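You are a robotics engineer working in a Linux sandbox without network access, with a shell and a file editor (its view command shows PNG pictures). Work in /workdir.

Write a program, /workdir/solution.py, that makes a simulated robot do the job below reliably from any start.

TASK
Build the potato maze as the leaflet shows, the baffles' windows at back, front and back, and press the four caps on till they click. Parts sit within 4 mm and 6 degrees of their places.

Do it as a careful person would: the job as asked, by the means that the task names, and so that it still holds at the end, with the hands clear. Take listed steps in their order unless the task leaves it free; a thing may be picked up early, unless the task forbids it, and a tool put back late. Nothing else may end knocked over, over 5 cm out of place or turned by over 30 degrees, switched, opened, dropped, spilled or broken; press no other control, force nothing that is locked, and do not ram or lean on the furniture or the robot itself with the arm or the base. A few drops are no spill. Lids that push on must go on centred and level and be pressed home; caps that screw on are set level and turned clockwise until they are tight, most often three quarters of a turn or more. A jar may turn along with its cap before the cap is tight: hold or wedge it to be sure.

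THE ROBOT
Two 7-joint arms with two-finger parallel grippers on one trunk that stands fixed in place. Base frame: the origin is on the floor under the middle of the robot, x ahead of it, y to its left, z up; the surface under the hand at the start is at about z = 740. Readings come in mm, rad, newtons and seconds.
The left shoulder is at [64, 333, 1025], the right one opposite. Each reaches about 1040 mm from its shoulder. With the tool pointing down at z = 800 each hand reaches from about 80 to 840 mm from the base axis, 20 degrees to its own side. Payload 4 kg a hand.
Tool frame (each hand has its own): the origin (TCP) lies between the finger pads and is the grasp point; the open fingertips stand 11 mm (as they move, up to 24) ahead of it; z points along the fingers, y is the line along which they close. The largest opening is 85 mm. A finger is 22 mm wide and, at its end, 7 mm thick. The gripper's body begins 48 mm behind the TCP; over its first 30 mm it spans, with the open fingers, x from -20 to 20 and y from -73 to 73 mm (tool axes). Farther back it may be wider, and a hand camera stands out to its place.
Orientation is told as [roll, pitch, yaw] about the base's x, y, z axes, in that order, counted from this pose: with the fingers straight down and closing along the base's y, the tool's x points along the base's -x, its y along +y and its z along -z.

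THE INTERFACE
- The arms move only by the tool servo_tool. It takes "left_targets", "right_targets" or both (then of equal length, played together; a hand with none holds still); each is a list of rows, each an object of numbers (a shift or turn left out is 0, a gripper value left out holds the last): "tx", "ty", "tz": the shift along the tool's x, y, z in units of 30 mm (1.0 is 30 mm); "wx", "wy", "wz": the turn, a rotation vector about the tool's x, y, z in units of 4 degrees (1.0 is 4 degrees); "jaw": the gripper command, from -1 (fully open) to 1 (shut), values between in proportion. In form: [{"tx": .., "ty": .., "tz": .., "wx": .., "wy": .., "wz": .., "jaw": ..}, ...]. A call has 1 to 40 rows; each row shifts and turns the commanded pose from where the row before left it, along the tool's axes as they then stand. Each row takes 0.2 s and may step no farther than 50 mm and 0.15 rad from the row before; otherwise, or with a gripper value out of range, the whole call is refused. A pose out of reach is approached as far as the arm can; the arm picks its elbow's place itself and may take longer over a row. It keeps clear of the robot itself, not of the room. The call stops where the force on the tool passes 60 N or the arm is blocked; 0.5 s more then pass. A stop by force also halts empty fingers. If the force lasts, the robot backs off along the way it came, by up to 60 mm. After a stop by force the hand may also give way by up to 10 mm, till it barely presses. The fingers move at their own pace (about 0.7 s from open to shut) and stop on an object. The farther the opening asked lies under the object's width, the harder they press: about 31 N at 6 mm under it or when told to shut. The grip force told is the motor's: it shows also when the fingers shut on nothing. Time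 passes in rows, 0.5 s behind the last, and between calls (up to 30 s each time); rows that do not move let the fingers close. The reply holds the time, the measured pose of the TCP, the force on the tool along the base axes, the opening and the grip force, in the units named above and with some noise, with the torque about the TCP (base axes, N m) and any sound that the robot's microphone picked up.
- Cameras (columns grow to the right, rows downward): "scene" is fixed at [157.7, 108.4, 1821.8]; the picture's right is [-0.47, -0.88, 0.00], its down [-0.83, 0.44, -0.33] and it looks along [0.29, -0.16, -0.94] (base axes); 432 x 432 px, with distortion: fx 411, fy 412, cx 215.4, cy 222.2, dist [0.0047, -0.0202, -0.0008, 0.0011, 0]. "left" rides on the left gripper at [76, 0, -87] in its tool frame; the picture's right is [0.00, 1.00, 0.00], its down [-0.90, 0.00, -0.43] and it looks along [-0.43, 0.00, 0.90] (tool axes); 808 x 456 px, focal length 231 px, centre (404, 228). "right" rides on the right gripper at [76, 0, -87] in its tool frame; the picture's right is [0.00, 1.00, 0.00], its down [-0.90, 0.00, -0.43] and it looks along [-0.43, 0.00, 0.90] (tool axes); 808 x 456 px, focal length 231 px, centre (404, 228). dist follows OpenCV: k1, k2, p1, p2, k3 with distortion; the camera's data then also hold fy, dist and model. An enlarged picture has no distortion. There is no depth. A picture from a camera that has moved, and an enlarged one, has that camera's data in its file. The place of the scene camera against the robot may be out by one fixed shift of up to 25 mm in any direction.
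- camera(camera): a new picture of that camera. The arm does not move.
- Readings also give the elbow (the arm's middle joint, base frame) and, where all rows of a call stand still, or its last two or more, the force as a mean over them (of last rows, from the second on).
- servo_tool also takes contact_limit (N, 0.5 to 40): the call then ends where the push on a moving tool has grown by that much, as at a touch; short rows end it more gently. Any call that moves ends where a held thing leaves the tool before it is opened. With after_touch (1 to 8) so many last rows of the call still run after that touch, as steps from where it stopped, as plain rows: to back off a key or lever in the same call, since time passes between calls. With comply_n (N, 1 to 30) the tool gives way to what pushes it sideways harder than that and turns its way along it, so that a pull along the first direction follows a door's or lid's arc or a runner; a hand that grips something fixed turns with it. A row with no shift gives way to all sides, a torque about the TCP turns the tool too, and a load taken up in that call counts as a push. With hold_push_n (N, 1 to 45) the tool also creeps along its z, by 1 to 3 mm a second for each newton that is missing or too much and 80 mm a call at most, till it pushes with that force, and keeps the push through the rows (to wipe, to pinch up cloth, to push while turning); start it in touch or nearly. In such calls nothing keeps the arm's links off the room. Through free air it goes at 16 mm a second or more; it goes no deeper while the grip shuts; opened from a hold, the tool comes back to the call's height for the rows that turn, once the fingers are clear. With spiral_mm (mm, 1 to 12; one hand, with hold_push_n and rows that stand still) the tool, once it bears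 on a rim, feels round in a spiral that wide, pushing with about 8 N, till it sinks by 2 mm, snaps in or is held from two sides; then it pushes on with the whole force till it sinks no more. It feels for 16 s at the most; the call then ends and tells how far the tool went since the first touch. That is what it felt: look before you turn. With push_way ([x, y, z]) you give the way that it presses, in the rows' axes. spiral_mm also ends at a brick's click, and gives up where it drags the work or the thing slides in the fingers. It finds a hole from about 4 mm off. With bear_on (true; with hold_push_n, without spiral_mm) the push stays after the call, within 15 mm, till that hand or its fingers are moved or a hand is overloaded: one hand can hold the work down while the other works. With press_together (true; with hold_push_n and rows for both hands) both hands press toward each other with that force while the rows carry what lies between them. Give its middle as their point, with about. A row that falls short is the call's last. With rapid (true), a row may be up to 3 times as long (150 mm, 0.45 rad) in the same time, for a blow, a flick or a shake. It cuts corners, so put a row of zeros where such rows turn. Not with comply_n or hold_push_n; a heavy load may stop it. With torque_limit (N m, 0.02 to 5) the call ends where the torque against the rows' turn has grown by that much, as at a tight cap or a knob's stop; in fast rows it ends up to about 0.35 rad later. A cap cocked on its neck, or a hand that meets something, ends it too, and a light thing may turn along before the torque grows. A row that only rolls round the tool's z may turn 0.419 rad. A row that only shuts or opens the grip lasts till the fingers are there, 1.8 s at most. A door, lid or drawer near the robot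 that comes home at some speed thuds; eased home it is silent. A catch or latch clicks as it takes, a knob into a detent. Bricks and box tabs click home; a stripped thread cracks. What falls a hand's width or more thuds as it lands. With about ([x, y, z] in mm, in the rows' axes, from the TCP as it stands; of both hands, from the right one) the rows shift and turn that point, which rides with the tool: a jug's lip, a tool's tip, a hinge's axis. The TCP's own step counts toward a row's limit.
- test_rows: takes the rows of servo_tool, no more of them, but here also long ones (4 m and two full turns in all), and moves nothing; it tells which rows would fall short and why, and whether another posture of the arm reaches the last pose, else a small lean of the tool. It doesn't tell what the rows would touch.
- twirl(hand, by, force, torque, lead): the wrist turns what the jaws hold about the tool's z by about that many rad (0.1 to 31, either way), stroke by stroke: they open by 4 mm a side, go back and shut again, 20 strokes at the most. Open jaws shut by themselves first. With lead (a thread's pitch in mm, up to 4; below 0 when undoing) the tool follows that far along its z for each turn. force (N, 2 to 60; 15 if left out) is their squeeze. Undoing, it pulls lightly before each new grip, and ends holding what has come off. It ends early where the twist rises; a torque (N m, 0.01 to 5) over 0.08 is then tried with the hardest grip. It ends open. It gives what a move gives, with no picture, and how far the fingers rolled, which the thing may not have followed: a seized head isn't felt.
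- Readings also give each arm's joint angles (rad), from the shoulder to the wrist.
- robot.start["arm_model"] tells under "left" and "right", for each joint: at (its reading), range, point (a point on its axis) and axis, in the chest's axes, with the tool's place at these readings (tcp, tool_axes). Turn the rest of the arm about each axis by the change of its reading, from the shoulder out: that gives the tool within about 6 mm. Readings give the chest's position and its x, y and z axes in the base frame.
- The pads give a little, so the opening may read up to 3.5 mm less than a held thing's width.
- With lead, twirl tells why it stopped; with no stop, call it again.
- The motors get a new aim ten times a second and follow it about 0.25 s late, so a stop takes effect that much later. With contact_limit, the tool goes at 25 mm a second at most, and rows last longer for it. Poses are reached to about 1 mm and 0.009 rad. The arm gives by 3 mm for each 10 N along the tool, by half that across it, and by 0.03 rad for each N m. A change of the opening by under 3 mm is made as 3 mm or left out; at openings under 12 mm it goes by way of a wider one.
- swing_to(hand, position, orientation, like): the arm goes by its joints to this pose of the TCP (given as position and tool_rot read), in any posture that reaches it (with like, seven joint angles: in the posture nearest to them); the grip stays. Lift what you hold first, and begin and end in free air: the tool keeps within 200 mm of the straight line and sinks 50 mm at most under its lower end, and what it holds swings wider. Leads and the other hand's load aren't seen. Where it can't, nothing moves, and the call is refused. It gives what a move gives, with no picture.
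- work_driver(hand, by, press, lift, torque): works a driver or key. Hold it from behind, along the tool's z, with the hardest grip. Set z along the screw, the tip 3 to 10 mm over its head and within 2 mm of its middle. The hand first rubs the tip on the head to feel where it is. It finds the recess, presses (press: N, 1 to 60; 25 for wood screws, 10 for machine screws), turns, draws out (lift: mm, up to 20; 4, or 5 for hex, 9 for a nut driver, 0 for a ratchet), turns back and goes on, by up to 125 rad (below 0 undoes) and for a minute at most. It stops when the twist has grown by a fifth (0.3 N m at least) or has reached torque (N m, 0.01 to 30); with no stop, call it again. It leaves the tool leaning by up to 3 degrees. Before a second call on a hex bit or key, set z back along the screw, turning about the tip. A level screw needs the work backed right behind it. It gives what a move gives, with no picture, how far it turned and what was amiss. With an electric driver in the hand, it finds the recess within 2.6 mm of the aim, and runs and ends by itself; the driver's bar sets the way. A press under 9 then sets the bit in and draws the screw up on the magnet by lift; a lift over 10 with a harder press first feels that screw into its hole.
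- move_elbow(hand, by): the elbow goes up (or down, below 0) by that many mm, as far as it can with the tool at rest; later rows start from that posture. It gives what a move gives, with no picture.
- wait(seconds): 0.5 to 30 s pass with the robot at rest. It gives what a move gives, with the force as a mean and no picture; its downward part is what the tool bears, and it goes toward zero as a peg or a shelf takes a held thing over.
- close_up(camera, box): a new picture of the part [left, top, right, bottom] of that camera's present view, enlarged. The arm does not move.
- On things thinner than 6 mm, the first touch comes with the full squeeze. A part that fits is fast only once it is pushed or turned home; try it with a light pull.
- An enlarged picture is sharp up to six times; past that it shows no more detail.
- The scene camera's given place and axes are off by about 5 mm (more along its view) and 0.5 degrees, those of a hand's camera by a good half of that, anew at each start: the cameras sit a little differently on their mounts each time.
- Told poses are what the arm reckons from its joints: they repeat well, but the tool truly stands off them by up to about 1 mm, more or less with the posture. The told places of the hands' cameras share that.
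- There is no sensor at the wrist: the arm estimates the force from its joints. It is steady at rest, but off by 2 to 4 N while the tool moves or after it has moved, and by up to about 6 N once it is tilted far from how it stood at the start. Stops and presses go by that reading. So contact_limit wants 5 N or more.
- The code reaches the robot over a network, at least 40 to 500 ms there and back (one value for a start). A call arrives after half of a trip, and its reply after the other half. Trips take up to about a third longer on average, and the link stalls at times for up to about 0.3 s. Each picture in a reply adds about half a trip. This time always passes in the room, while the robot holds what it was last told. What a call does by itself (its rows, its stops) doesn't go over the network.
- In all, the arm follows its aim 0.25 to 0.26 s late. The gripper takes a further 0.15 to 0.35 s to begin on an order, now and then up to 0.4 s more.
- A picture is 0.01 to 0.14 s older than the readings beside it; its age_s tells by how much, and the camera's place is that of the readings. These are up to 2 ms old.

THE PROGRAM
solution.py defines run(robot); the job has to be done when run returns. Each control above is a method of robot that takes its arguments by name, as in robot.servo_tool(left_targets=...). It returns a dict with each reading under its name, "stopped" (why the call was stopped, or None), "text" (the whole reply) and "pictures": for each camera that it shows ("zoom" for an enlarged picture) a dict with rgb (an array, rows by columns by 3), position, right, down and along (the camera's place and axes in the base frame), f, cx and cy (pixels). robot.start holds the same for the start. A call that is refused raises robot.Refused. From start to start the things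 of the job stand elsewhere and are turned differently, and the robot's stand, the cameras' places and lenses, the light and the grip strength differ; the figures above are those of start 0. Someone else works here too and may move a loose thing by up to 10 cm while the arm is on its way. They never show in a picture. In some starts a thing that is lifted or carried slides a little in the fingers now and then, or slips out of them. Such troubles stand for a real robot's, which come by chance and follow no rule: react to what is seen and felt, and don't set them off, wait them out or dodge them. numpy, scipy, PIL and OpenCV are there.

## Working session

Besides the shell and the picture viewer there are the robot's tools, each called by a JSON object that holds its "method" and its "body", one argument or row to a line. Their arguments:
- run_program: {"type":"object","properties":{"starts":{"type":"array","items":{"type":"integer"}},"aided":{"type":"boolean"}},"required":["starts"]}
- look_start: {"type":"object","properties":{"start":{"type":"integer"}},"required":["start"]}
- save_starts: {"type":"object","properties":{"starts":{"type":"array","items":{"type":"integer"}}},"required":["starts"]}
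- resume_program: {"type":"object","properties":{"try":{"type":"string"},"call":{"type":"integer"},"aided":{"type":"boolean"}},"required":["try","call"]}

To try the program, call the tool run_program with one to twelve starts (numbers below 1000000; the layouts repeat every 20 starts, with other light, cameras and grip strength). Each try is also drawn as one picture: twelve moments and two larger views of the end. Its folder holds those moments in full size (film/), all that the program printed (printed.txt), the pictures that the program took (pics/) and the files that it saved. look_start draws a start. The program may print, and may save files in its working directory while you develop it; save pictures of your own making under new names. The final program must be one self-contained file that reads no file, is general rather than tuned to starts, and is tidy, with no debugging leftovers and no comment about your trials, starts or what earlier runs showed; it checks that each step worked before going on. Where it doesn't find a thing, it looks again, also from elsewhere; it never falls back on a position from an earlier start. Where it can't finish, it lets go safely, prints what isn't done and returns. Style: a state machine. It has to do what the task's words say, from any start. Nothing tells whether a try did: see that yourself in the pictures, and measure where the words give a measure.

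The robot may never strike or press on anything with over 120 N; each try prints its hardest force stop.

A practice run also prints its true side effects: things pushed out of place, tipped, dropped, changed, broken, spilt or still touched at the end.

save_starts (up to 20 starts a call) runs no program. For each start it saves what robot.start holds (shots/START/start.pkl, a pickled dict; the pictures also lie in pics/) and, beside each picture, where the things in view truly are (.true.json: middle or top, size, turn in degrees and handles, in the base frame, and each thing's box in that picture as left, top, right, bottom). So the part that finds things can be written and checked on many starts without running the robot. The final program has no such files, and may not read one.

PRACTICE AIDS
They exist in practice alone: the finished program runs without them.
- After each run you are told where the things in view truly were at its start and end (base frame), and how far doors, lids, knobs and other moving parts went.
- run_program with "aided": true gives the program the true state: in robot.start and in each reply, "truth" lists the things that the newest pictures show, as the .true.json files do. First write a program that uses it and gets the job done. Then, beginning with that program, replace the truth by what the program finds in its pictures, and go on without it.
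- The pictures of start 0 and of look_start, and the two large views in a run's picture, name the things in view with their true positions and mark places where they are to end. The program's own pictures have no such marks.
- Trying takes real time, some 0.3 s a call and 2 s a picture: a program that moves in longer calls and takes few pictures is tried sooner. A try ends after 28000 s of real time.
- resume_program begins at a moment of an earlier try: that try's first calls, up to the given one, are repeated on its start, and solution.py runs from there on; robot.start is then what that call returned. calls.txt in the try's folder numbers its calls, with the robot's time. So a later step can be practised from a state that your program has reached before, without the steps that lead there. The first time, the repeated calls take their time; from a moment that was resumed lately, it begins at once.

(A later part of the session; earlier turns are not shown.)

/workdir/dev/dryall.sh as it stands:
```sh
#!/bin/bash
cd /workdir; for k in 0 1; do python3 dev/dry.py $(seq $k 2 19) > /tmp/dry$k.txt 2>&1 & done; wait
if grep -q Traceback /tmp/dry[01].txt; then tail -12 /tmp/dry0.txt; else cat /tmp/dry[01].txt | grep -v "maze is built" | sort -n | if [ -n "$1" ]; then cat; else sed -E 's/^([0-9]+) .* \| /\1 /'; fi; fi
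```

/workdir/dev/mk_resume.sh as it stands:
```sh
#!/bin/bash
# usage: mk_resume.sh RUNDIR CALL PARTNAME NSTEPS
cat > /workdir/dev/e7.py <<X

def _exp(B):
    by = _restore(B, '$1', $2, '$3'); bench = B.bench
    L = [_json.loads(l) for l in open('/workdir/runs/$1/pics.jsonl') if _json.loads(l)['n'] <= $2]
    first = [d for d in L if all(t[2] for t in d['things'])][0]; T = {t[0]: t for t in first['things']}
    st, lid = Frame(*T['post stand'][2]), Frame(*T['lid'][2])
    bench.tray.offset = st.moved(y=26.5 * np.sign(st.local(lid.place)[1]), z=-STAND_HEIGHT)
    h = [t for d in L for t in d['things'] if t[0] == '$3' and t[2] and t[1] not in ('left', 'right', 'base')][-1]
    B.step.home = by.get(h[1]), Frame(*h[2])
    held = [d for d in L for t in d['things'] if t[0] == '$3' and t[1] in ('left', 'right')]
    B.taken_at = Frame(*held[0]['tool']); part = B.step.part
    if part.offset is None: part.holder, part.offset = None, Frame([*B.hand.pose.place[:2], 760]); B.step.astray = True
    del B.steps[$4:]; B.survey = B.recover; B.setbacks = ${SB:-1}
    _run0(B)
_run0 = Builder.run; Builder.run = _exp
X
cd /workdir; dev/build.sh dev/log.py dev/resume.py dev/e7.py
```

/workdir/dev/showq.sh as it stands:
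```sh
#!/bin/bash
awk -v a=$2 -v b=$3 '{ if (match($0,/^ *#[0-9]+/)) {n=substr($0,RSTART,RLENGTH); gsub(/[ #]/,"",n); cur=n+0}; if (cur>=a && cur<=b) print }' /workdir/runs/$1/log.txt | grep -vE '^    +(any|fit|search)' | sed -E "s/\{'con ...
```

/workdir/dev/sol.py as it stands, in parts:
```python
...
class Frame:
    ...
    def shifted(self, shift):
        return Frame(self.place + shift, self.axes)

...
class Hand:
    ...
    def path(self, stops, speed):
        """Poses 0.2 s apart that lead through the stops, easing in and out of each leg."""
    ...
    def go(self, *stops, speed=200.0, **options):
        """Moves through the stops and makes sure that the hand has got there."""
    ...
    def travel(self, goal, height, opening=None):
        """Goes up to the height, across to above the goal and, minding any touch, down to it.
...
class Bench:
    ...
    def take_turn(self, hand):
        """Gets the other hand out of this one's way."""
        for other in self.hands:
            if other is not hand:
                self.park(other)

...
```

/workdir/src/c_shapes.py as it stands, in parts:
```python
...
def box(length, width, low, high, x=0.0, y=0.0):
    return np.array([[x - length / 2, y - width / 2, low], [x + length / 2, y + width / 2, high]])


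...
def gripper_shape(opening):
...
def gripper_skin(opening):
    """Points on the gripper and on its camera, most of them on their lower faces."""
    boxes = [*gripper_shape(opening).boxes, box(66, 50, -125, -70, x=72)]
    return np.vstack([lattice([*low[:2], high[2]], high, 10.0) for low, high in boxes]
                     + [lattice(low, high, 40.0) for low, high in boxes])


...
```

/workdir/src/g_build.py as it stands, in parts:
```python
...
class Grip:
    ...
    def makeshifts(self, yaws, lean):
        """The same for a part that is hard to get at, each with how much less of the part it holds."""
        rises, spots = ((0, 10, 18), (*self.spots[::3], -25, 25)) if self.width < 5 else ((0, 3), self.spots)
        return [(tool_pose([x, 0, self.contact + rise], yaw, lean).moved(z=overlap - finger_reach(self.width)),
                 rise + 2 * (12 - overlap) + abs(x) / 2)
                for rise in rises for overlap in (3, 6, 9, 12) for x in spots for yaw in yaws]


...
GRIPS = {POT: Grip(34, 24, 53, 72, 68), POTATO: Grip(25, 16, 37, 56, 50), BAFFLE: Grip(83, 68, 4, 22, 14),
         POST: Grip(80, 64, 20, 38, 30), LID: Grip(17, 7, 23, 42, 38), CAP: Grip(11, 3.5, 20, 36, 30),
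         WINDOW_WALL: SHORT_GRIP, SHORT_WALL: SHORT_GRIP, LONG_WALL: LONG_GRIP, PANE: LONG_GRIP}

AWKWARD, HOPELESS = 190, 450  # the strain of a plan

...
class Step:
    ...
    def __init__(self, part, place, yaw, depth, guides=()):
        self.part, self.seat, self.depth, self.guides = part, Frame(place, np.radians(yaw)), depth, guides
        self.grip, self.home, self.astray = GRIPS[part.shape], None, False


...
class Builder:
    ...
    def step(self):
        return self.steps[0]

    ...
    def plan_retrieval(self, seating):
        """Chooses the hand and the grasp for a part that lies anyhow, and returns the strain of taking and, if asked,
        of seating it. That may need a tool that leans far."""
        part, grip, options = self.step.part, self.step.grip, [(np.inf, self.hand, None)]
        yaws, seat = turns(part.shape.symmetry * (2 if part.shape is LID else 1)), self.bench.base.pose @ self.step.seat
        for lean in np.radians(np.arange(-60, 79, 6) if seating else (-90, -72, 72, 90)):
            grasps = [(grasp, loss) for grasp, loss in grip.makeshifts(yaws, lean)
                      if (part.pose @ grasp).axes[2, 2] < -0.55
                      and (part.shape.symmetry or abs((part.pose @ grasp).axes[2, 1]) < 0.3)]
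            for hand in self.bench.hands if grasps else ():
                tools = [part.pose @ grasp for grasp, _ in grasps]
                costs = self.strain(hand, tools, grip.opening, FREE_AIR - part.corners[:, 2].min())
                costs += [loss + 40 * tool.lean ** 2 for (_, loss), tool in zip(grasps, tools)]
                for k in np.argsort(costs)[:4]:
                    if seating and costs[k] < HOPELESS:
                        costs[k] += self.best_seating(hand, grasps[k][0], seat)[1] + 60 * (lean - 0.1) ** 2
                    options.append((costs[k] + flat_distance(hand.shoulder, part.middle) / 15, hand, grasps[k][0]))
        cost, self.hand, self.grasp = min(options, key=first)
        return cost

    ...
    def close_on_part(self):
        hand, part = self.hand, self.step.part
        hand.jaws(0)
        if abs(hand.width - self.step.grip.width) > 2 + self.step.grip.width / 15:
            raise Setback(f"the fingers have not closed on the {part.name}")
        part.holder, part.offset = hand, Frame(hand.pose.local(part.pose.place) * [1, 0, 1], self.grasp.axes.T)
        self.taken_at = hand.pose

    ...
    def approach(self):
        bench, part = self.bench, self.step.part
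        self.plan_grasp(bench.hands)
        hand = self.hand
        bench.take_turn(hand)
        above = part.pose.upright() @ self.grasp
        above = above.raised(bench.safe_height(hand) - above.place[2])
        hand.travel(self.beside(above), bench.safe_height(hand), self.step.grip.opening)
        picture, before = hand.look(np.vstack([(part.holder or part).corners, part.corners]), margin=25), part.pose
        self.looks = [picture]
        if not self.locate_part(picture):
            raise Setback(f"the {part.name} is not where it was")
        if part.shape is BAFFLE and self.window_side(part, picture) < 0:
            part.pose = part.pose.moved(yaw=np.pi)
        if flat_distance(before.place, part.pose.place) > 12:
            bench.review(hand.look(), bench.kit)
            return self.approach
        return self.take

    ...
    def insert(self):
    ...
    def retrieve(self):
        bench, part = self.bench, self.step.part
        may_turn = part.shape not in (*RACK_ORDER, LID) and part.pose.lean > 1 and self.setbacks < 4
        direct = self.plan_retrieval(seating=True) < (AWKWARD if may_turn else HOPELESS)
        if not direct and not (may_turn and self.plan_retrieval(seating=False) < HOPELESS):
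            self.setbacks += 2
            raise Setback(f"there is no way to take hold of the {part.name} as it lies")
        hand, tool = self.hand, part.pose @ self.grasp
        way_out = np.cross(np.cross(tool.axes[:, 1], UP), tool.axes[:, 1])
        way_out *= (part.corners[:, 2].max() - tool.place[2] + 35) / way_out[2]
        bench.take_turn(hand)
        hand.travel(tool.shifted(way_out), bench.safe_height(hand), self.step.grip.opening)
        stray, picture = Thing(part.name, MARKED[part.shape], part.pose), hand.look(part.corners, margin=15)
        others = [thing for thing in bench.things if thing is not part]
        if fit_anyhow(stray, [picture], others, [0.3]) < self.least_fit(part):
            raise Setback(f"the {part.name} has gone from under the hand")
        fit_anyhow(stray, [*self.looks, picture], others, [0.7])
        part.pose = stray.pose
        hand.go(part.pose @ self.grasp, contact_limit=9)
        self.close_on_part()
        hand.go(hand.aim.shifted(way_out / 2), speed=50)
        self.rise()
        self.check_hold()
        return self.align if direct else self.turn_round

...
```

```bash
cd /workdir && cp -r src old/src_035 && cat dev/ed.py && python3 - <<'E'
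import sys; sys.path.insert(0,'dev')
def sub(f,a,b):
    s=open(f).read(); assert s.count(a)==1,(a,s.count(a)); open(f,'w').write(s.replace(a,b))
sub('src/c_shapes.py',"boxes = [*gripper_shape(opening).boxes, box(66, 50, -125, -70, x=72)]","boxes = [*gripper_shape(opening).boxes, box(94, 50, -200, -78), box(66, 50, -125, -70, x=72)]")
g='src/g_build.py'
sub(g,"self.grip, self.home, self.astray = GRIPS[part.shape], None, False","self.grip, self.home, self.astray, self.blocked = GRIPS[part.shape], None, False, []")
sub(g,"                 rise + 2 * (12 - overlap) + abs(x) / 2)","                 rise + 3 * (12 - overlap) + abs(x) / 2)")
sub(g,"""                costs += [loss + 40 * tool.lean ** 2 for (_, loss), tool in zip(grasps, tools)]
""","""                costs += [loss + 40 * tool.lean ** 2 + 150 * sum(tool.axes[:, 2] @ way > 0.98 for way in self.step.blocked)
                          for (_, loss), tool in zip(grasps, tools)]
""")
sub(g,"""        bench.take_turn(hand)
        hand.travel(tool.shifted(way_out)""","""        bench.take_turn(hand)
        self.step.blocked.append(tool.axes[:, 2])
        hand.travel(tool.shifted(way_out)""")
sub(g,"""        hand.go(part.pose @ self.grasp, contact_limit=9)
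        self.close_on_part()
""","""        hand.go(part.pose @ self.grasp, contact_limit=9)
        self.close_on_part()
        self.step.blocked.pop()
""")
sub(g,"AWKWARD, HOPELESS = 190, 450","AWKWARD, HOPELESS = 210, 450")
E
grep -n 'POTATO =' -A4 src/c_shapes.py; dev/mk_resume.sh 033_start112 77 potato 1
```

```text
import glob
def sub(a,b,n=1):
    hits=[p for p in sorted(glob.glob('/workdir/src/*.py')) if a in open(p).read()]
    assert len(hits)==1,(hits,a)
    s=open(hits[0]).read(); assert n==0 or s.count(a)==n,(s.count(a),a)
    open(hits[0],'w').write(s.replace(a,b))
def between(start,end,new):
    hits=[p for p in sorted(glob.glob('/workdir/src/*.py')) if start in open(p).read()]
    assert len(hits)==1,(hits,start)
    s=open(hits[0]).read(); assert s.count(start)==1,start; i=s.index(start); j=s.index(end,i+1) if end else len(s)
    open(hits[0],'w').write(s[:i]+new+s[j:])
137:POTATO = Shape([box(37, 37, 0, 35), box(24, 24, 35, 44), box(10, 10, 44, 55)], (),
138-               [lathe((13.5, 0), (17.2, 6), (19.2, 14), (19.2, 24), (17.6, 33), (14.8, 39), (10.5, 43), (3, 46))],
139-               BROWN, circle(0, 0, 12, 30, 12)[:, :3], 0, roughness=1.0)
140-LID = Shape([box(240, 130, 0, LID_THICKNESS), box(23, 23, LID_THICKNESS, 27)],
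141-            [rectangle(0, 0, 240, 130, z, 4.0) for z in (0, LID_THICKNESS)]
built
```

{"method": "resume_program", "body": {
  "try": "033_start112",
  "call": 77,
  "aided": true
}}

```text
start 112: the program ran to its end; ended at 404 s after 60 calls; force stops 0; side effects: none; picture: runs/036_start112/film.png
truly, at the start (base frame, mm): maze base middle [475.0, 65.0, 752.0], turned 102.0 degrees; window wall middle [427.0, 352.0, 791.0], turned -85.0 degrees; black baffle middle [467.0, 356.0, 798.0], turned -85.0 degrees; black baffle middle [507.0, 359.0, 798.0], turned -85.0 degrees; black baffle middle [547.0, 363.0, 798.0], turned -85.0 degrees; short wall middle [587.0, 367.0, 791.0], turned -85.0 degrees; clear pane middle [627.0, 370.0, 791.0], turned -85.0 degrees; long wall middle [666.0, 374.0, 791.0], turned -85.0 degrees; corner post middle [468.0, -217.0, 811.0], turned -85.0 degrees; corner post middle [473.0, -271.0, 811.0], turned -85.0 degrees; corner post middle [477.0, -325.0, 811.0], turned -85.0 degrees; corner post middle [482.0, -378.0, 811.0], turned -85.0 degrees; clay pot middle [388.0, -220.0, 762.0], turned -85.0 degrees; seed potato middle [394.0, -292.0, 772.0], turned -85.0 degrees; maze lid middle [585.0, -288.0, 757.0], turned -85.0 degrees; post cap middle [426.0, -347.0, 752.0], turned 95.0 degrees
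truly, at the end (base frame, mm): maze base middle [475.0, 65.0, 752.0], turned 102.0 degrees; window wall middle [427.0, 352.0, 791.0], turned -85.0 degrees; black baffle middle [467.0, 356.0, 798.0], turned -85.0 degrees; black baffle middle [507.0, 359.0, 798.0], turned -85.0 degrees; black baffle middle [547.0, 363.0, 798.0], turned -85.0 degrees; short wall middle [587.0, 367.0, 791.0], turned -85.0 degrees; clear pane middle [627.0, 370.0, 791.0], turned -85.0 degrees; long wall middle [666.0, 374.0, 791.0], turned -85.0 degrees; corner post middle [468.0, -217.0, 811.0], turned -85.0 degrees; corner post middle [473.0, -271.0, 811.0], turned -85.0 degrees; corner post middle [477.0, -325.0, 811.0], turned -85.0 degrees; corner post middle [482.0, -378.0, 811.0], turned -85.0 degrees; clay pot middle [488.0, 6.0, 776.0], turned -59.0 degrees; seed potato middle [490.0, 6.0, 812.0], turned -135.0 degrees; maze lid middle [585.0, -288.0, 757.0], turned -85.0 degrees; post cap middle [426.0, -347.0, 752.0], turned 95.0 degrees
solution.py:1622: UserWarning: Gimbal lock detected. Setting third angle to zero since it is not possible to uniquely determine all angles.
  if not direct and not (may_turn and self.plan_retrieval(seating=False) < HOPELESS):
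The potato maze is built.
calls 60 clock 404 real 154
```

```bash
cd /workdir && W=170 dev/showq.sh 036_start112 12 60 | grep -vE '^ #[0-9]+ r [0-9]+r p.*w85'; (time dev/dryall.sh) 2>&1 | tail -30
```

```text
 PIN [9, 11, 13] around [ 475. -136. 760.] -> 0.94 at [ 475. -135. 755.] tilt 97 TRUTH d[ 0.7 -0.2 -0.9] dyaw 0.0 tilt 99
== retrieve potato #13 t249
 RETRIEVE True cost 592 right grasp [ 2.68 10.02 27.2 ][-180. -78. -105.] lean 78 tool tilt 20 twist -120
 RETRIEVE False cost 56 right grasp [ 4.3 16.03 25. ][105. 90. 0.] lean 90 tool tilt 10 twist 55
 #14 r 9r p[ 481.2 -136.6 917.6] w56.5 q[ 0.16 0.53 -0.24 1.62 -0.05 1.03 0.95] ey-302 
 #15 r 5r cl9 p[ 481.4 -136. 813.6] w56.5 q[ 0.18 0.69 -0.21 1.74 -0.05 0.75 0.98] ey-287 
 #17 r 2r cl9 p[ 476.5 -135.6 771.7] w56.5 q[ 0.2 0.76 -0.2 1.77 -0.04 0.65 0.98] ey-278 
 #18 r 1r p[ 476.4 -135.7 771.9] w38.0 q[ 0.2 0.76 -0.2 1.77 -0.04 0.65 0.98] ey-278 
 #19 r 5r p[ 479.4 -136.8 793. ] w38.0 q[ 0.19 0.72 -0.2 1.76 -0.04 0.7 0.98] ey-282 
 #20 r 12r p[ 479.2 -136. 942.6] w38.0 q[ 0.17 0.49 -0.23 1.58 -0.06 1.1 0.94] ey-302 
== turn_round potato #20 t278
 #21 r 1r p[ 479.5 -136.2 972.9] w38.0 q[ 0.17 0.46 -0.24 1.53 -0.06 1.19 0.93] ey-304 
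 #22 r 12r p[ 485. -123. 971.5] w38.0 q[ 0.16 0.61 -0.46 1.33 0.19 1.4 1.86] ey-298 
 #23 r 6r cl9 p[ 485.5 -124.3 831.5] w38.0 q[ 0.17 0.78 -0.42 1.53 0.27 1.05 1.81] ey-286 
 #24 r 22r cl6 p[ 484.4 -124.1 771.9] w38.0 q[ 0.19 0.87 -0.39 1.57 0.3 0.92 1.79] ey-277 stopped in row 22 (right hand): the force on the tool change 
 #25 r 1r p[ 484.4 -124.1 771.9] w56.5 q[ 0.19 0.87 -0.39 1.57 0.3 0.92 1.79] ey-277 
 #26 r 12r p[ 484.8 -124.6 918.7] w56.5 q[ 0.14 0.66 -0.47 1.43 0.23 1.26 1.83] ey-299 
== seek potato #26 t302
 PIN [34, 36, 38] around [ 484. -126. 759.] -> 0.94 at [ 483. -126. 755.] tilt 98 TRUTH d[ 0.3 0. -0.6] dyaw 0.0 tilt 99
== retrieve potato #38 t338
 RETRIEVE True cost 156 right grasp [ 3.72 -13.89 36.3 ][180. -60. 105.] lean 60 tool tilt 39 twist -50
 #39 r 11r p[ 494.4 -129.7 917.4] w56.5 q[ 0.27 0.87 0.24 1.17 -0.57 1.69 -0.66] ey-250 
 #40 r 5r cl9 p[ 494.2 -129.8 817.1] w56.5 q[ 0.27 1.01 0.24 1.23 -0.6 1.52 -0.56] ey-239 
 #42 r 2r cl9 p[ 491.9 -132.3 768.6] w56.5 q[ 0.27 1.07 0.23 1.26 -0.61 1.43 -0.52] ey-237 
 #43 r 1r p[ 492.1 -132.4 768.8] w36.8 q[ 0.27 1.07 0.23 1.26 -0.61 1.44 -0.52] ey-237 
 #44 r 5r p[ 493.1 -131.3 793.4] w36.8 q[ 0.27 1.03 0.23 1.25 -0.6 1.47 -0.54] ey-239 
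 #45 r 12r p[ 493.3 -130.5 942.5] w36.8 q[ 0.28 0.83 0.26 1.15 -0.57 1.74 -0.68] ey-249 
== align potato #45 t367
 #46 r 31r p[473.7 -74.1 941.8] w36.8 q[-0.45 1.04 -0.93 1.49 -0.27 1.16 1.92] ey-493 
== insert potato #48 t375
 #49 r move_elbow p[474. -73.7 941.8] q[-0.1 0.84 -0.23 1.5 -0.78 1.4 2.33] ey-368 
 #50 r 2r p[494.2 -6. 940.6] w36.8 q[ 0.02 0.89 -0.24 1.39 -0.83 1.36 2.23] ey-330 
 #51 r 5r cl9 p[494.8 -5.8 843.7] w36.8 q[ 0.01 1.06 -0.25 1.41 -0.82 1.23 2.38] ey-331 
 #53 r 1r cl8 p[494.9 -5.6 834.3] w36.8 q[ 0.03 1.07 -0.23 1.4 -0.84 1.23 2.39] ey-325 
 #54 r 11r cl7 p[495.5 -5.5 821.6] w36.8 q[ 0.02 1.1 -0.23 1.4 -0.84 1.22 2.4 ] ey-326 stopped in row 11 (right hand): the force on the tool change 
== let_go potato #54 t391
 #55 r 1r p[496.3 -5.7 821.3] w36.8 q[ 0.03 1.1 -0.23 1.4 -0.84 1.22 2.4 ] ey-326 
 #56 r 1r p[496.2 -5.7 821.3] w50.5 q[ 0.02 1.1 -0.23 1.4 -0.84 1.22 2.4 ] ey-326 
 #57 r 10r p[495.8 -5.6 918.7] w50.5 q[ 0.01 0.93 -0.26 1.4 -0.82 1.31 2.26] ey-332 
== inspect potato #57 t396
 #58 r 1r p[495.6 -5.5 918.1] w50.5 q[ 0.01 0.93 -0.26 1.4 -0.82 1.32 2.26] ey-332 
== clear_away #59 t398
 #60 r 22r p[ 331.7 -561.7 965.8] w50.5 q[-0.38 0.21 0.41 1.92 -0.1 1.03 0.82] ey-368 
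  SWING pot [0.08, 0.16, 0.0, 1.75, -0.0, 1.23, 3.06] [0.08, 0.16, 0.0, 1.75, -0.0, 1.23, 3.06]
  SWING pot [0.13, 0.16, 0.0, 1.66, -0.0, 1.33, 3.02] [0.13, 0.16, 0.0, 1.66, -0.0, 1.33, 3.02]
  SWING pot [0.14, 0.16, 0.0, 1.65, 0.0, 1.34, 3.0] [0.14, 0.16, 0.0, 1.65, 0.0, 1.34, 3.0]
  SWING pot [0.16, 0.16, 0.0, 1.61, -0.0, 1.37, 2.98] [0.16, 0.16, 0.0, 1.61, -0.0, 1.37, 2.98]
  SWING pot [0.32, 0.15, 0.0, 1.54, 0.0, 1.45, 2.82] [0.32, 0.15, 0.0, 1.54, 0.0, 1.45, 2.82]
  SWING pot [0.35, 0.15, 0.0, 1.54, -0.0, 1.45, 2.8] [0.35, 0.15, 0.0, 1.54, -0.0, 1.45, 2.8]
0 sw 0 con 0.10 spare 30 short 278 bend -14 apart 388 twist 122 clear pot5.8 pos5.0 bat6.2 bas4.0 sht6.2 shs5.6 lot5.2 cat6.6 cas4.5
1 sw 1 con 0.39 spare 26 short 378 bend 37 apart 402 twist 114 clear pos5.0 bat6.2 bas2.6 sht6.2 shs4.4 lot5.2 cat5.2 cas4.5
2 sw 0 con 0.09 spare 30 short 291 bend -3 apart 250 twist 141 clear pos5.0 bat6.2 bas4.0 sht6.2 shs5.6 lot5.2 cat3.7 cas4.5
3 sw 1 con 0.20 spare 43 short 361 bend 20 apart 422 twist 127 clear pos5.0 bat6.2 bas4.0 sht6.2 shs5.6 lot5.2 cat6.6 cas4.5
4 sw 0 con 0.05 spare 30 short 352 bend 34 apart 384 twist 118 clear pos5.0 bat6.2 bas4.0 sht6.2 shs5.6 lot5.2 cat5.6 cas4.5
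5 sw 1 con 0.36 spare 30 short 290 bend -4 apart 237 twist 152 clear pos5.0 bat6.2 bas2.6 sht6.2 shs4.4 lot5.2 cat2.8 cas4.5
6 sw 0 con 0.07 spare 36 short 328 bend -7 apart 309 twist 120 clear pos5.0 bat6.2 bas4.9 sht6.2 shs6.7 lot5.2 cat6.6 cas4.5
7 sw 0 con 0.11 spare 26 short 329 bend -5 apart 268 twist 135 clear pos5.0 bat6.2 bas4.9 sht6.2 shs6.7 lot5.2 cas4.5
8 sw 0 con 0.01 spare 37 short 362 bend 20 apart 448 twist 138 clear pot6.5 pos5.0 bat6.2 bas2.6 sht6.2 shs4.4 lot5.2 cat3.7 cas4.5
9 sw 0 con 0.00 spare 30 short 309 bend 5 apart 250 twist 123 clear pos5.0 bat6.2 bas4.0 sht6.2 shs5.6 lot5.2 cat6.6 cas4.5
10 sw 1 con 0.18 spare 30 short 273 bend -15 apart 204 twist 136 clear pos5.0 bat6.2 bas4.9 wis5.9 sht6.2 shs6.7 lot5.2 cat3.7 cas4.5
11 sw 0 con 0.01 spare 26 short 368 bend 27 apart 463 twist 119 clear pot6.3 pos5.0 bat6.2 bas4.0 sht6.2 shs5.6 lot5.2 cat6.6 cas4.5
12 sw 0 con 0.05 spare 30 short 345 bend 37 apart 376 twist 135 clear pos5.0 bat6.2 bas2.6 sht6.2 shs4.4 lot5.2 cat6.0 cas4.5
13 sw 0 con 0.09 spare 31 short 331 bend -0 apart 349 twist 133 clear pos5.0 bat6.2 bas4.9 sht6.2 shs6.7 lot5.2 cat3.7 cas4.5
14 sw 0 con 0.00 spare 27 short 380 bend 37 apart 298 twist 118 clear pot6.8 pos5.0 bat6.2 bas4.0 sht6.2 shs5.6 lot5.2 cat6.6 cas4.5
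15 sw 1 con 0.44 spare 30 short 334 bend 1 apart 363 twist 136 clear pos5.0 bat6.2 bas4.9 sht6.2 shs6.7 lot5.2 cat3.7 cas4.5
16 sw 1 con 0.40 spare 28 short 371 bend 40 apart 442 twist 119 clear pot6.9 pos5.0 bat6.2 bas4.0 sht6.2 shs5.6 lot5.2 cat6.0 cas4.5
17 sw 0 con 0.03 spare 39 short 337 bend 22 apart 281 twist 117 clear pos5.0 bat6.2 bas4.9 sht6.2 shs6.7 lot5.2 cas4.5
18 sw 0 con 0.00 spare 35 short 306 bend 2 apart 219 twist 119 clear pos5.0 bat6.2 bas2.6 sht6.2 shs4.4 lot5.2 cat6.6 cas4.5
19 sw 1 con 0.40 spare 24 short 341 bend 35 apart 473 twist 118 clear pos5.0 bat6.2 bas6.3 sht6.2 lot5.2 cat6.6 cas4.5

real	2m10.666s
user	4m0.063s
sys	0m18.021s
```

```bash
cd /workdir; cat src/b_geom.py src/c_shapes.py
```

```text
# ---------------------------------------------------------------- geometry

first = itemgetter(0)


def spin(vector):
    return Rotation.from_rotvec(vector).as_matrix()


def rotation_vector(matrix):
    return Rotation.from_matrix(matrix).as_rotvec()


def turn(angle):
    return spin([0.0, 0.0, angle])


def wrap(angle, period=2 * np.pi):
    return (angle + period / 2) % period - period / 2


def heading(vector):
    return float(np.arctan2(vector[1], vector[0]))


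def flat_distance(a, b):
    return float(np.hypot(a[0] - b[0], a[1] - b[1]))


class Frame:
    """A rigid pose: a place and three axes, which may be given as a yaw."""

    def __init__(self, place, axes=0.0):
        self.place = np.array(place, float)
        self.axes = turn(axes) if np.isscalar(axes) else np.array(axes, float)

    @property
    def yaw(self):
        return heading(self.axes[:, 0])

    @property
    def lean(self):
        return float(np.arccos(min(1.0, abs(self.axes[2, 2]))))

    def __matmul__(self, other):
        return Frame(self.at(other.place), self.axes @ other.axes)

    def inverse(self):
        return Frame(-self.axes.T @ self.place, self.axes.T)

    def at(self, points):
        return np.asarray(points, float) @ self.axes.T + self.place

    def local(self, points):
        return (np.asarray(points, float) - self.place) @ self.axes

    def shifted(self, shift):
        return Frame(self.place + shift, self.axes)

    def raised(self, height):
        return self.shifted(height * UP)

    def moved(self, x=0.0, y=0.0, z=0.0, yaw=0.0):
        return self @ Frame([x, y, z], yaw)

    def nudged(self, change):
        """Shifted along and turned about its own axes by the six numbers."""
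        return self @ Frame(change[:3], spin(change[3:]))

    def upright(self):
        return Frame(self.place, self.yaw)


def tool_pose(place, yaw, lean=0.0):
    """Fingers down, the camera on the side of the yaw. A lean swings the fingertips to that side."""
    return Frame(place, turn(yaw) @ spin([0.0, -lean, 0.0]) @ POINTING_DOWN)


# ---------------------------------------------------------------- shapes
# An outline is an array of rows, each a point on an edge and the edge's direction there.
# A box is its lowest and its highest corner.

def polyline(corners, step=2.0):
    rows = []
    for start, end in zip(np.array(corners[:-1], float), np.array(corners[1:], float)):
        length = np.linalg.norm(end - start)
        count = max(1, int(length / step))
        shares = (np.arange(count)[:, None] + 0.5) / count
        rows.append(np.hstack([start + shares * (end - start), np.tile((end - start) / length, (count, 1))]))
    return np.vstack(rows)


def rectangle(x, y, length, width, z=0.0, step=2.0):
    signs = ((-1, -1), (1, -1), (1, 1), (-1, 1), (-1, -1))
    return polyline([(x + a * length / 2, y + b * width / 2, z) for a, b in signs], step)


def circle(x, y, radius, z=0.0, count=36):
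    angle = np.arange(count) * 2 * np.pi / count
    cos, sin, zero = np.cos(angle), np.sin(angle), np.zeros(count)
    return np.stack([x + radius * cos, y + radius * sin, zero + z, -sin, cos, zero], 1)


def box(length, width, low, high, x=0.0, y=0.0):
    return np.array([[x - length / 2, y - width / 2, low], [x + length / 2, y + width / 2, high]])


def lattice(low, high, step=np.inf):
    """Points that fill a box, its corners among them."""
    lines = [np.linspace(a, b, 1 + (b > a) + int((b - a) / step)) for a, b in zip(low, high)]
    return np.stack(np.meshgrid(*lines), -1).reshape(-1, 3)


def lathe(*profile):
    """Points on a convex body of revolution, from its radii at some heights."""
    return np.vstack([circle(0, 0, radius, z, 72)[:, :3] for radius, z in profile])


def silhouette(body, eye, count=48):
    view = body.mean(0) - eye
    axes = Rotation.align_vectors([view], [UP])[0].as_matrix()
    seen = (body - eye) @ axes
    flat = seen[:, :2] / seen[:, 2:]
    hull = cv2.convexHull((1000 * flat).astype(np.float32), returnPoints=False)[:, 0]
    hull = np.r_[hull, hull[0]]
    covered = np.r_[0, np.cumsum(np.linalg.norm(np.diff(flat[hull], axis=0), axis=1))]
    wanted = (np.arange(count) + 0.5) / count * covered[-1]
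    side = np.searchsorted(covered, wanted) - 1
    way = np.diff(body[hull], axis=0)[side]
    points = body[hull[side]] + way * ((wanted - covered[side]) / np.diff(covered)[side])[:, None]
    return np.hstack([points, way / np.linalg.norm(way, axis=1, keepdims=True)])


class Shape:
    """How a kind of thing looks: its sharp edges, its round bodies, the boxes that it fills,
    spots that have its colour, how many turns about its axis leave it the same (0: any),
    and how far the real thing strays from this."""

    def __init__(self, boxes, edges=(), bodies=(), colour=WOOD, spots=(), symmetry=2, roughness=0.15):
        self.boxes, self.bodies, self.roughness = np.array(boxes), bodies, roughness
        self.edges = np.vstack([np.zeros((0, 6)), *edges])
        self.colour, self.spots, self.symmetry = colour, np.array(spots, float).reshape(-1, 3), symmetry
        self.low, self.high = self.boxes[:, 0].min(0), self.boxes[:, 1].max(0)
        self.corners, self.middle = lattice(self.low, self.high), (self.low + self.high) / 2

    def flips(self):
        """The turns about its middle after which it fills nearly the same room."""
        half = self.high - self.middle
        alike = [axes for axes in QUARTER_TURNS if np.all(abs(abs(axes) @ half - half) < 0.15 * half)]
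        return [Frame(self.middle - axes @ self.middle, axes) for axes in alike if self.symmetry == 2 or axes[0, 0] == 1]

    def marked(self, edges=(), bodies=(), patches=(), colour=None):
        """The shape with further edges and bodies, and with patches, each some points and their colour."""
        shape = Shape(self.boxes, [self.edges, *edges], [*self.bodies, *bodies], self.colour, self.spots,
                      self.symmetry, self.roughness)
        low, high = self.boxes[np.argmax(np.prod(self.boxes[:, 1] - self.boxes[:, 0], axis=1))]
        core = 0.7 * lattice(low, high, (high - low).max() / 3) + 0.15 * (low + high)
        shape.patches = [(core, colour or self.colour), *patches]
        return shape


def panel_shape(length, height, colour):
    edges = [rectangle(0, 0, length, 4, z, 3.0) for z in (0, height)]
    for x in (-length / 2, length / 2):
        edges += [polyline([(x, y, 0), (x, y, height)], 3.0) for y in (-2, 2)]
        edges += [polyline([(x, -1.2, z), (x, 1.2, z)], 0.4) for z in (0, height)]
    spots = [(x, 0, height) for x in np.linspace(-length / 2 + 5, length / 2 - 5, 12)]
    return Shape([box(length, 4, 0, height)], edges, colour=colour, spots=spots)


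def post_shape():
    half, lip, core, top = 9.8, 2.4, 5.0, POST_HEIGHT
    boxes = [box(2 * half, 2 * half, 0, SOCKET_DEPTH), box(2 * core, 2 * core, 0, top), box(7, 7, top, top + PIN_HEIGHT)]
    boxes += [box(half - lip, half - lip, 0, top, a * (half + lip) / 2, b * (half + lip) / 2)
              for a in (-1, 1) for b in (-1, 1)]
    rim = [(-half, -half), (-lip, -half), (-lip, -core), (lip, -core), (lip, -half), (half, -half)]
    side = np.vstack([polyline([(x, y, top) for x, y in rim], 1.2),
                      polyline([(-half, -half, top), (-half, -half, 0)], 4.0),
                      polyline([(-half, -half, 0), (half, -half, 0)], 1.2),
                      polyline([(-lip, -half, top), (-lip, -half, SOCKET_DEPTH), (lip, -half, SOCKET_DEPTH),
                                (lip, -half, top)], 4.0)])
    edges = [(side.reshape(-1, 3) @ turn(k * np.pi / 2)).reshape(-1, 6) for k in range(4)]
    spots = [(x, y, top) for x in (-6, 6) for y in (-6, 6)]
    pin = lathe((3.5, top), (3.5, top + 11), (1.65, top + PIN_HEIGHT))
    return Shape(boxes, edges + [circle(0, 0, 1.65, top + PIN_HEIGHT, 48)], [pin], spots=spots, symmetry=4)


def grid(length, width, z):
    return [(x * length, y * width, z) for x in np.linspace(-0.5, 0.5, 6) for y in np.linspace(-0.5, 0.5, 4)]


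BAFFLE = panel_shape(90, BAFFLE_HEIGHT, GREY)
WINDOW_WALL, SHORT_WALL = panel_shape(88, WALL_HEIGHT, YELLOW), panel_shape(88, WALL_HEIGHT, GREEN)
LONG_WALL, PANE = panel_shape(198, WALL_HEIGHT, GREEN), panel_shape(198, WALL_HEIGHT, CREAM)
RACK_ORDER = (WINDOW_WALL, BAFFLE, BAFFLE, BAFFLE, SHORT_WALL, PANE, LONG_WALL)
POST = post_shape()
BASE = Shape([box(244, 134, -BASE_HEIGHT, 0)],
             [rectangle(0, 0, 241.8, 131.9, step=5.0), circle(RECESS_X, 0, 23.3)]
             + [rectangle(x, y, 20, 20) for x, y in CORNERS] + [rectangle(x, 0, 4.4, 90.6, step=3.0) for x in SLOTS],
             spots=grid(200, 70, 0), symmetry=1)
RACK = Shape([box(224, 278, -RACK_HEIGHT, 0)],
             [rectangle(0, 0, 224, 279, step=4.0)]
             + [rectangle(0, (k - 3) * RACK_PITCH, 2 * shape.high[0] + 2, 5, step=4.0)
                for k, shape in enumerate(RACK_ORDER)],
             colour=CREAM, spots=grid(200, 250, 0), symmetry=1)
STAND = Shape([box(221, 40, -STAND_HEIGHT, 0)],
              [rectangle(0, 0, 221, 40)] + [rectangle((k - 1.5) * STAND_PITCH, 0, 20.8, 20.8) for k in range(4)],
              spots=[(x, y, 0) for x in np.linspace(-105, 105, 9) for y in (-15, 15)], symmetry=1)
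TRAY = Shape([box(270, 323, 0, TRAY_FLOOR)] + [box(7, 323, 0, 12, x=x) for x in (-131.5, 131.5)]
             + [box(270, 7, 0, 12, y=y) for y in (-158, 158)])
POT = Shape([box(54, 54, 0, POT_HEIGHT)], [circle(0, 0, 27, POT_HEIGHT), circle(0, 0, 23.8, POT_HEIGHT)],
            [lathe((20.7, 0), (27, POT_HEIGHT))], CLAY, circle(0, 0, 25.5, POT_HEIGHT, 24)[:, :3], 0)
POTATO = Shape([box(37, 37, 0, 35), box(24, 24, 35, 44), box(10, 10, 44, 55)], (),
               [lathe((13.5, 0), (17.2, 6), (19.2, 14), (19.2, 24), (17.6, 33), (14.8, 39), (10.5, 43), (3, 46))],
               BROWN, circle(0, 0, 12, 30, 12)[:, :3], 0, roughness=1.0)
LID = Shape([box(240, 130, 0, LID_THICKNESS), box(23, 23, LID_THICKNESS, 27)],
            [rectangle(0, 0, 240, 130, z, 4.0) for z in (0, LID_THICKNESS)]
            + [circle(x, y, 4.75, LID_THICKNESS, 20) for x, y in CORNERS],
            colour=GREEN, spots=grid(190, 110, LID_THICKNESS))
CAP = Shape([box(20, 20, 0, CAP_HEIGHT)], (), [lathe((9.3, 0), (10, 1.2), (10, 14.8), (9.3, 16.4), (7.8, CAP_HEIGHT))],
            RED, circle(0, 0, 5, CAP_HEIGHT - 3, 8)[:, :3], 0)


def panel_marks(shape, *windows):
    """The cut corners of the foot and the windows, each a middle and a side, on both faces."""
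    end, marks = shape.high[0], []
    for y in (-2, 2):
        marks += [polyline([(side * (end - 1.9), y, 0.6), (side * (end - 0.6), y, 1.9)], 0.3) for side in (-1, 1)]
        marks += [rectangle(x, z, side, side, y, 3.0)[:, [0, 2, 1, 3, 5, 4]] for x, z, side in windows]
    return marks


# The parts with the marks that tell which way up they lie.
MARKED = {BAFFLE: BAFFLE.marked(panel_marks(BAFFLE, (21.8, 70, 34.6), (21.8, 70, 27.5))),
          WINDOW_WALL: WINDOW_WALL.marked(panel_marks(WINDOW_WALL, (0, 54, 34))),
          SHORT_WALL: SHORT_WALL.marked(panel_marks(SHORT_WALL)), LONG_WALL: LONG_WALL.marked(panel_marks(LONG_WALL)),
          PANE: PANE.marked(panel_marks(PANE), colour=(0.13, 0.03)), POST: POST.marked(), POT: POT.marked(),
          LID: LID.marked(bodies=[lathe((11.4, 16), (11.4, 25), (9.5, 27))]),
          POTATO: POTATO.marked((), [lathe((2.8, 46), (2.2, 55))], [(lattice(*box(3, 3, 47, 51), 2.0), SPROUT)]),
          CAP: CAP.marked([circle(0, 0, 4.25), circle(0, 0, 9.7)])}


def finger_reach(opening):
    """How far the fingertips stand ahead of the TCP."""
    return float(np.interp(opening, [20, 37, 54, 70, 85], [24, 22.6, 20, 16.5, 11]))


def gripper_shape(opening):
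    tip, boxes = finger_reach(opening), [box(30, 76, -78, -48), box(76, 90, -200, -78)]
    for side in (-1, 1):
        for length, width, out, near, far in ((22, 7.5, 0, 0, 38), (16, 9, 7, 8, 45), (28, 24, 6, 40, 60),
                                              (36, 44 - opening / 6, 0, 60, 100)):
            boxes.append(box(length, width, tip - far, tip - near, y=side * (opening / 2 + out + width / 2)))
    return Shape(boxes)


def gripper_skin(opening):
    """Points on the gripper and on its camera, most of them on their lower faces."""
    boxes = [*gripper_shape(opening).boxes, box(94, 50, -200, -78), box(66, 50, -125, -70, x=72)]
    return np.vstack([lattice([*low[:2], high[2]], high, 10.0) for low, high in boxes]
                     + [lattice(low, high, 40.0) for low, high in boxes])


class Thing:
    """Something of the kit, where it was last seen. It moves along with its holder: another thing or a hand."""

    def __init__(self, name, shape, offset=None, holder=None):
        self.name, self.shape, self.offset, self.holder = name, shape, offset, holder

    @property
    def pose(self):
        return self.holder.pose @ self.offset if self.holder else self.offset

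    @pose.setter
    def pose(self, pose):
        self.offset = self.holder.pose.inverse() @ pose if self.holder else pose

    @property
    def corners(self):
        return self.pose.at(self.shape.corners)

    def pass_to(self, holder):
        pose, self.holder = self.pose, holder
        self.pose = pose

    @property
    def middle(self):
        return self.pose.at(self.shape.middle)

    def distance(self, points):
        local = self.pose.local(points)[..., None, :]
        outside = np.maximum(self.shape.boxes[:, 0] - local, local - self.shape.boxes[:, 1])
        return np.linalg.norm(np.maximum(outside, 0), axis=-1).min(-1)

    def hides(self, points, eye):
        start = self.pose.local(points)[:, None]
        ray = self.pose.local(eye) - start + 1e-9
        low, high = (self.shape.boxes[:, 0] + 0.05 - start) / ray, (self.shape.boxes[:, 1] - 0.05 - start) / ray
        enter, leave = np.minimum(low, high).max(2), np.maximum(low, high).min(2)
        return (np.maximum(enter, 0) < np.minimum(leave, 1)).any(1)

    def outline(self, eye, others, members=()):
        """The edges of the thing, and of these members, that show from the eye, in the thing's own frame."""
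        found = []
        for thing in (self, *members):
            pose, edges = thing.pose, thing.shape.edges
            edges = edges[~thing.hides(pose.at(edges[:, :3]), eye)]
            edges = np.vstack([edges] + [silhouette(body, pose.local(eye)) for body in thing.shape.bodies])
            for other in others:
                if other is not thing:
                    edges = edges[~other.hides(pose.at(edges[:, :3]), eye)]
            frame = self.pose.inverse() @ pose
            found.append(np.hstack([frame.at(edges[:, :3]), edges[:, 3:] @ frame.axes.T]))
        return np.vstack(found)
```

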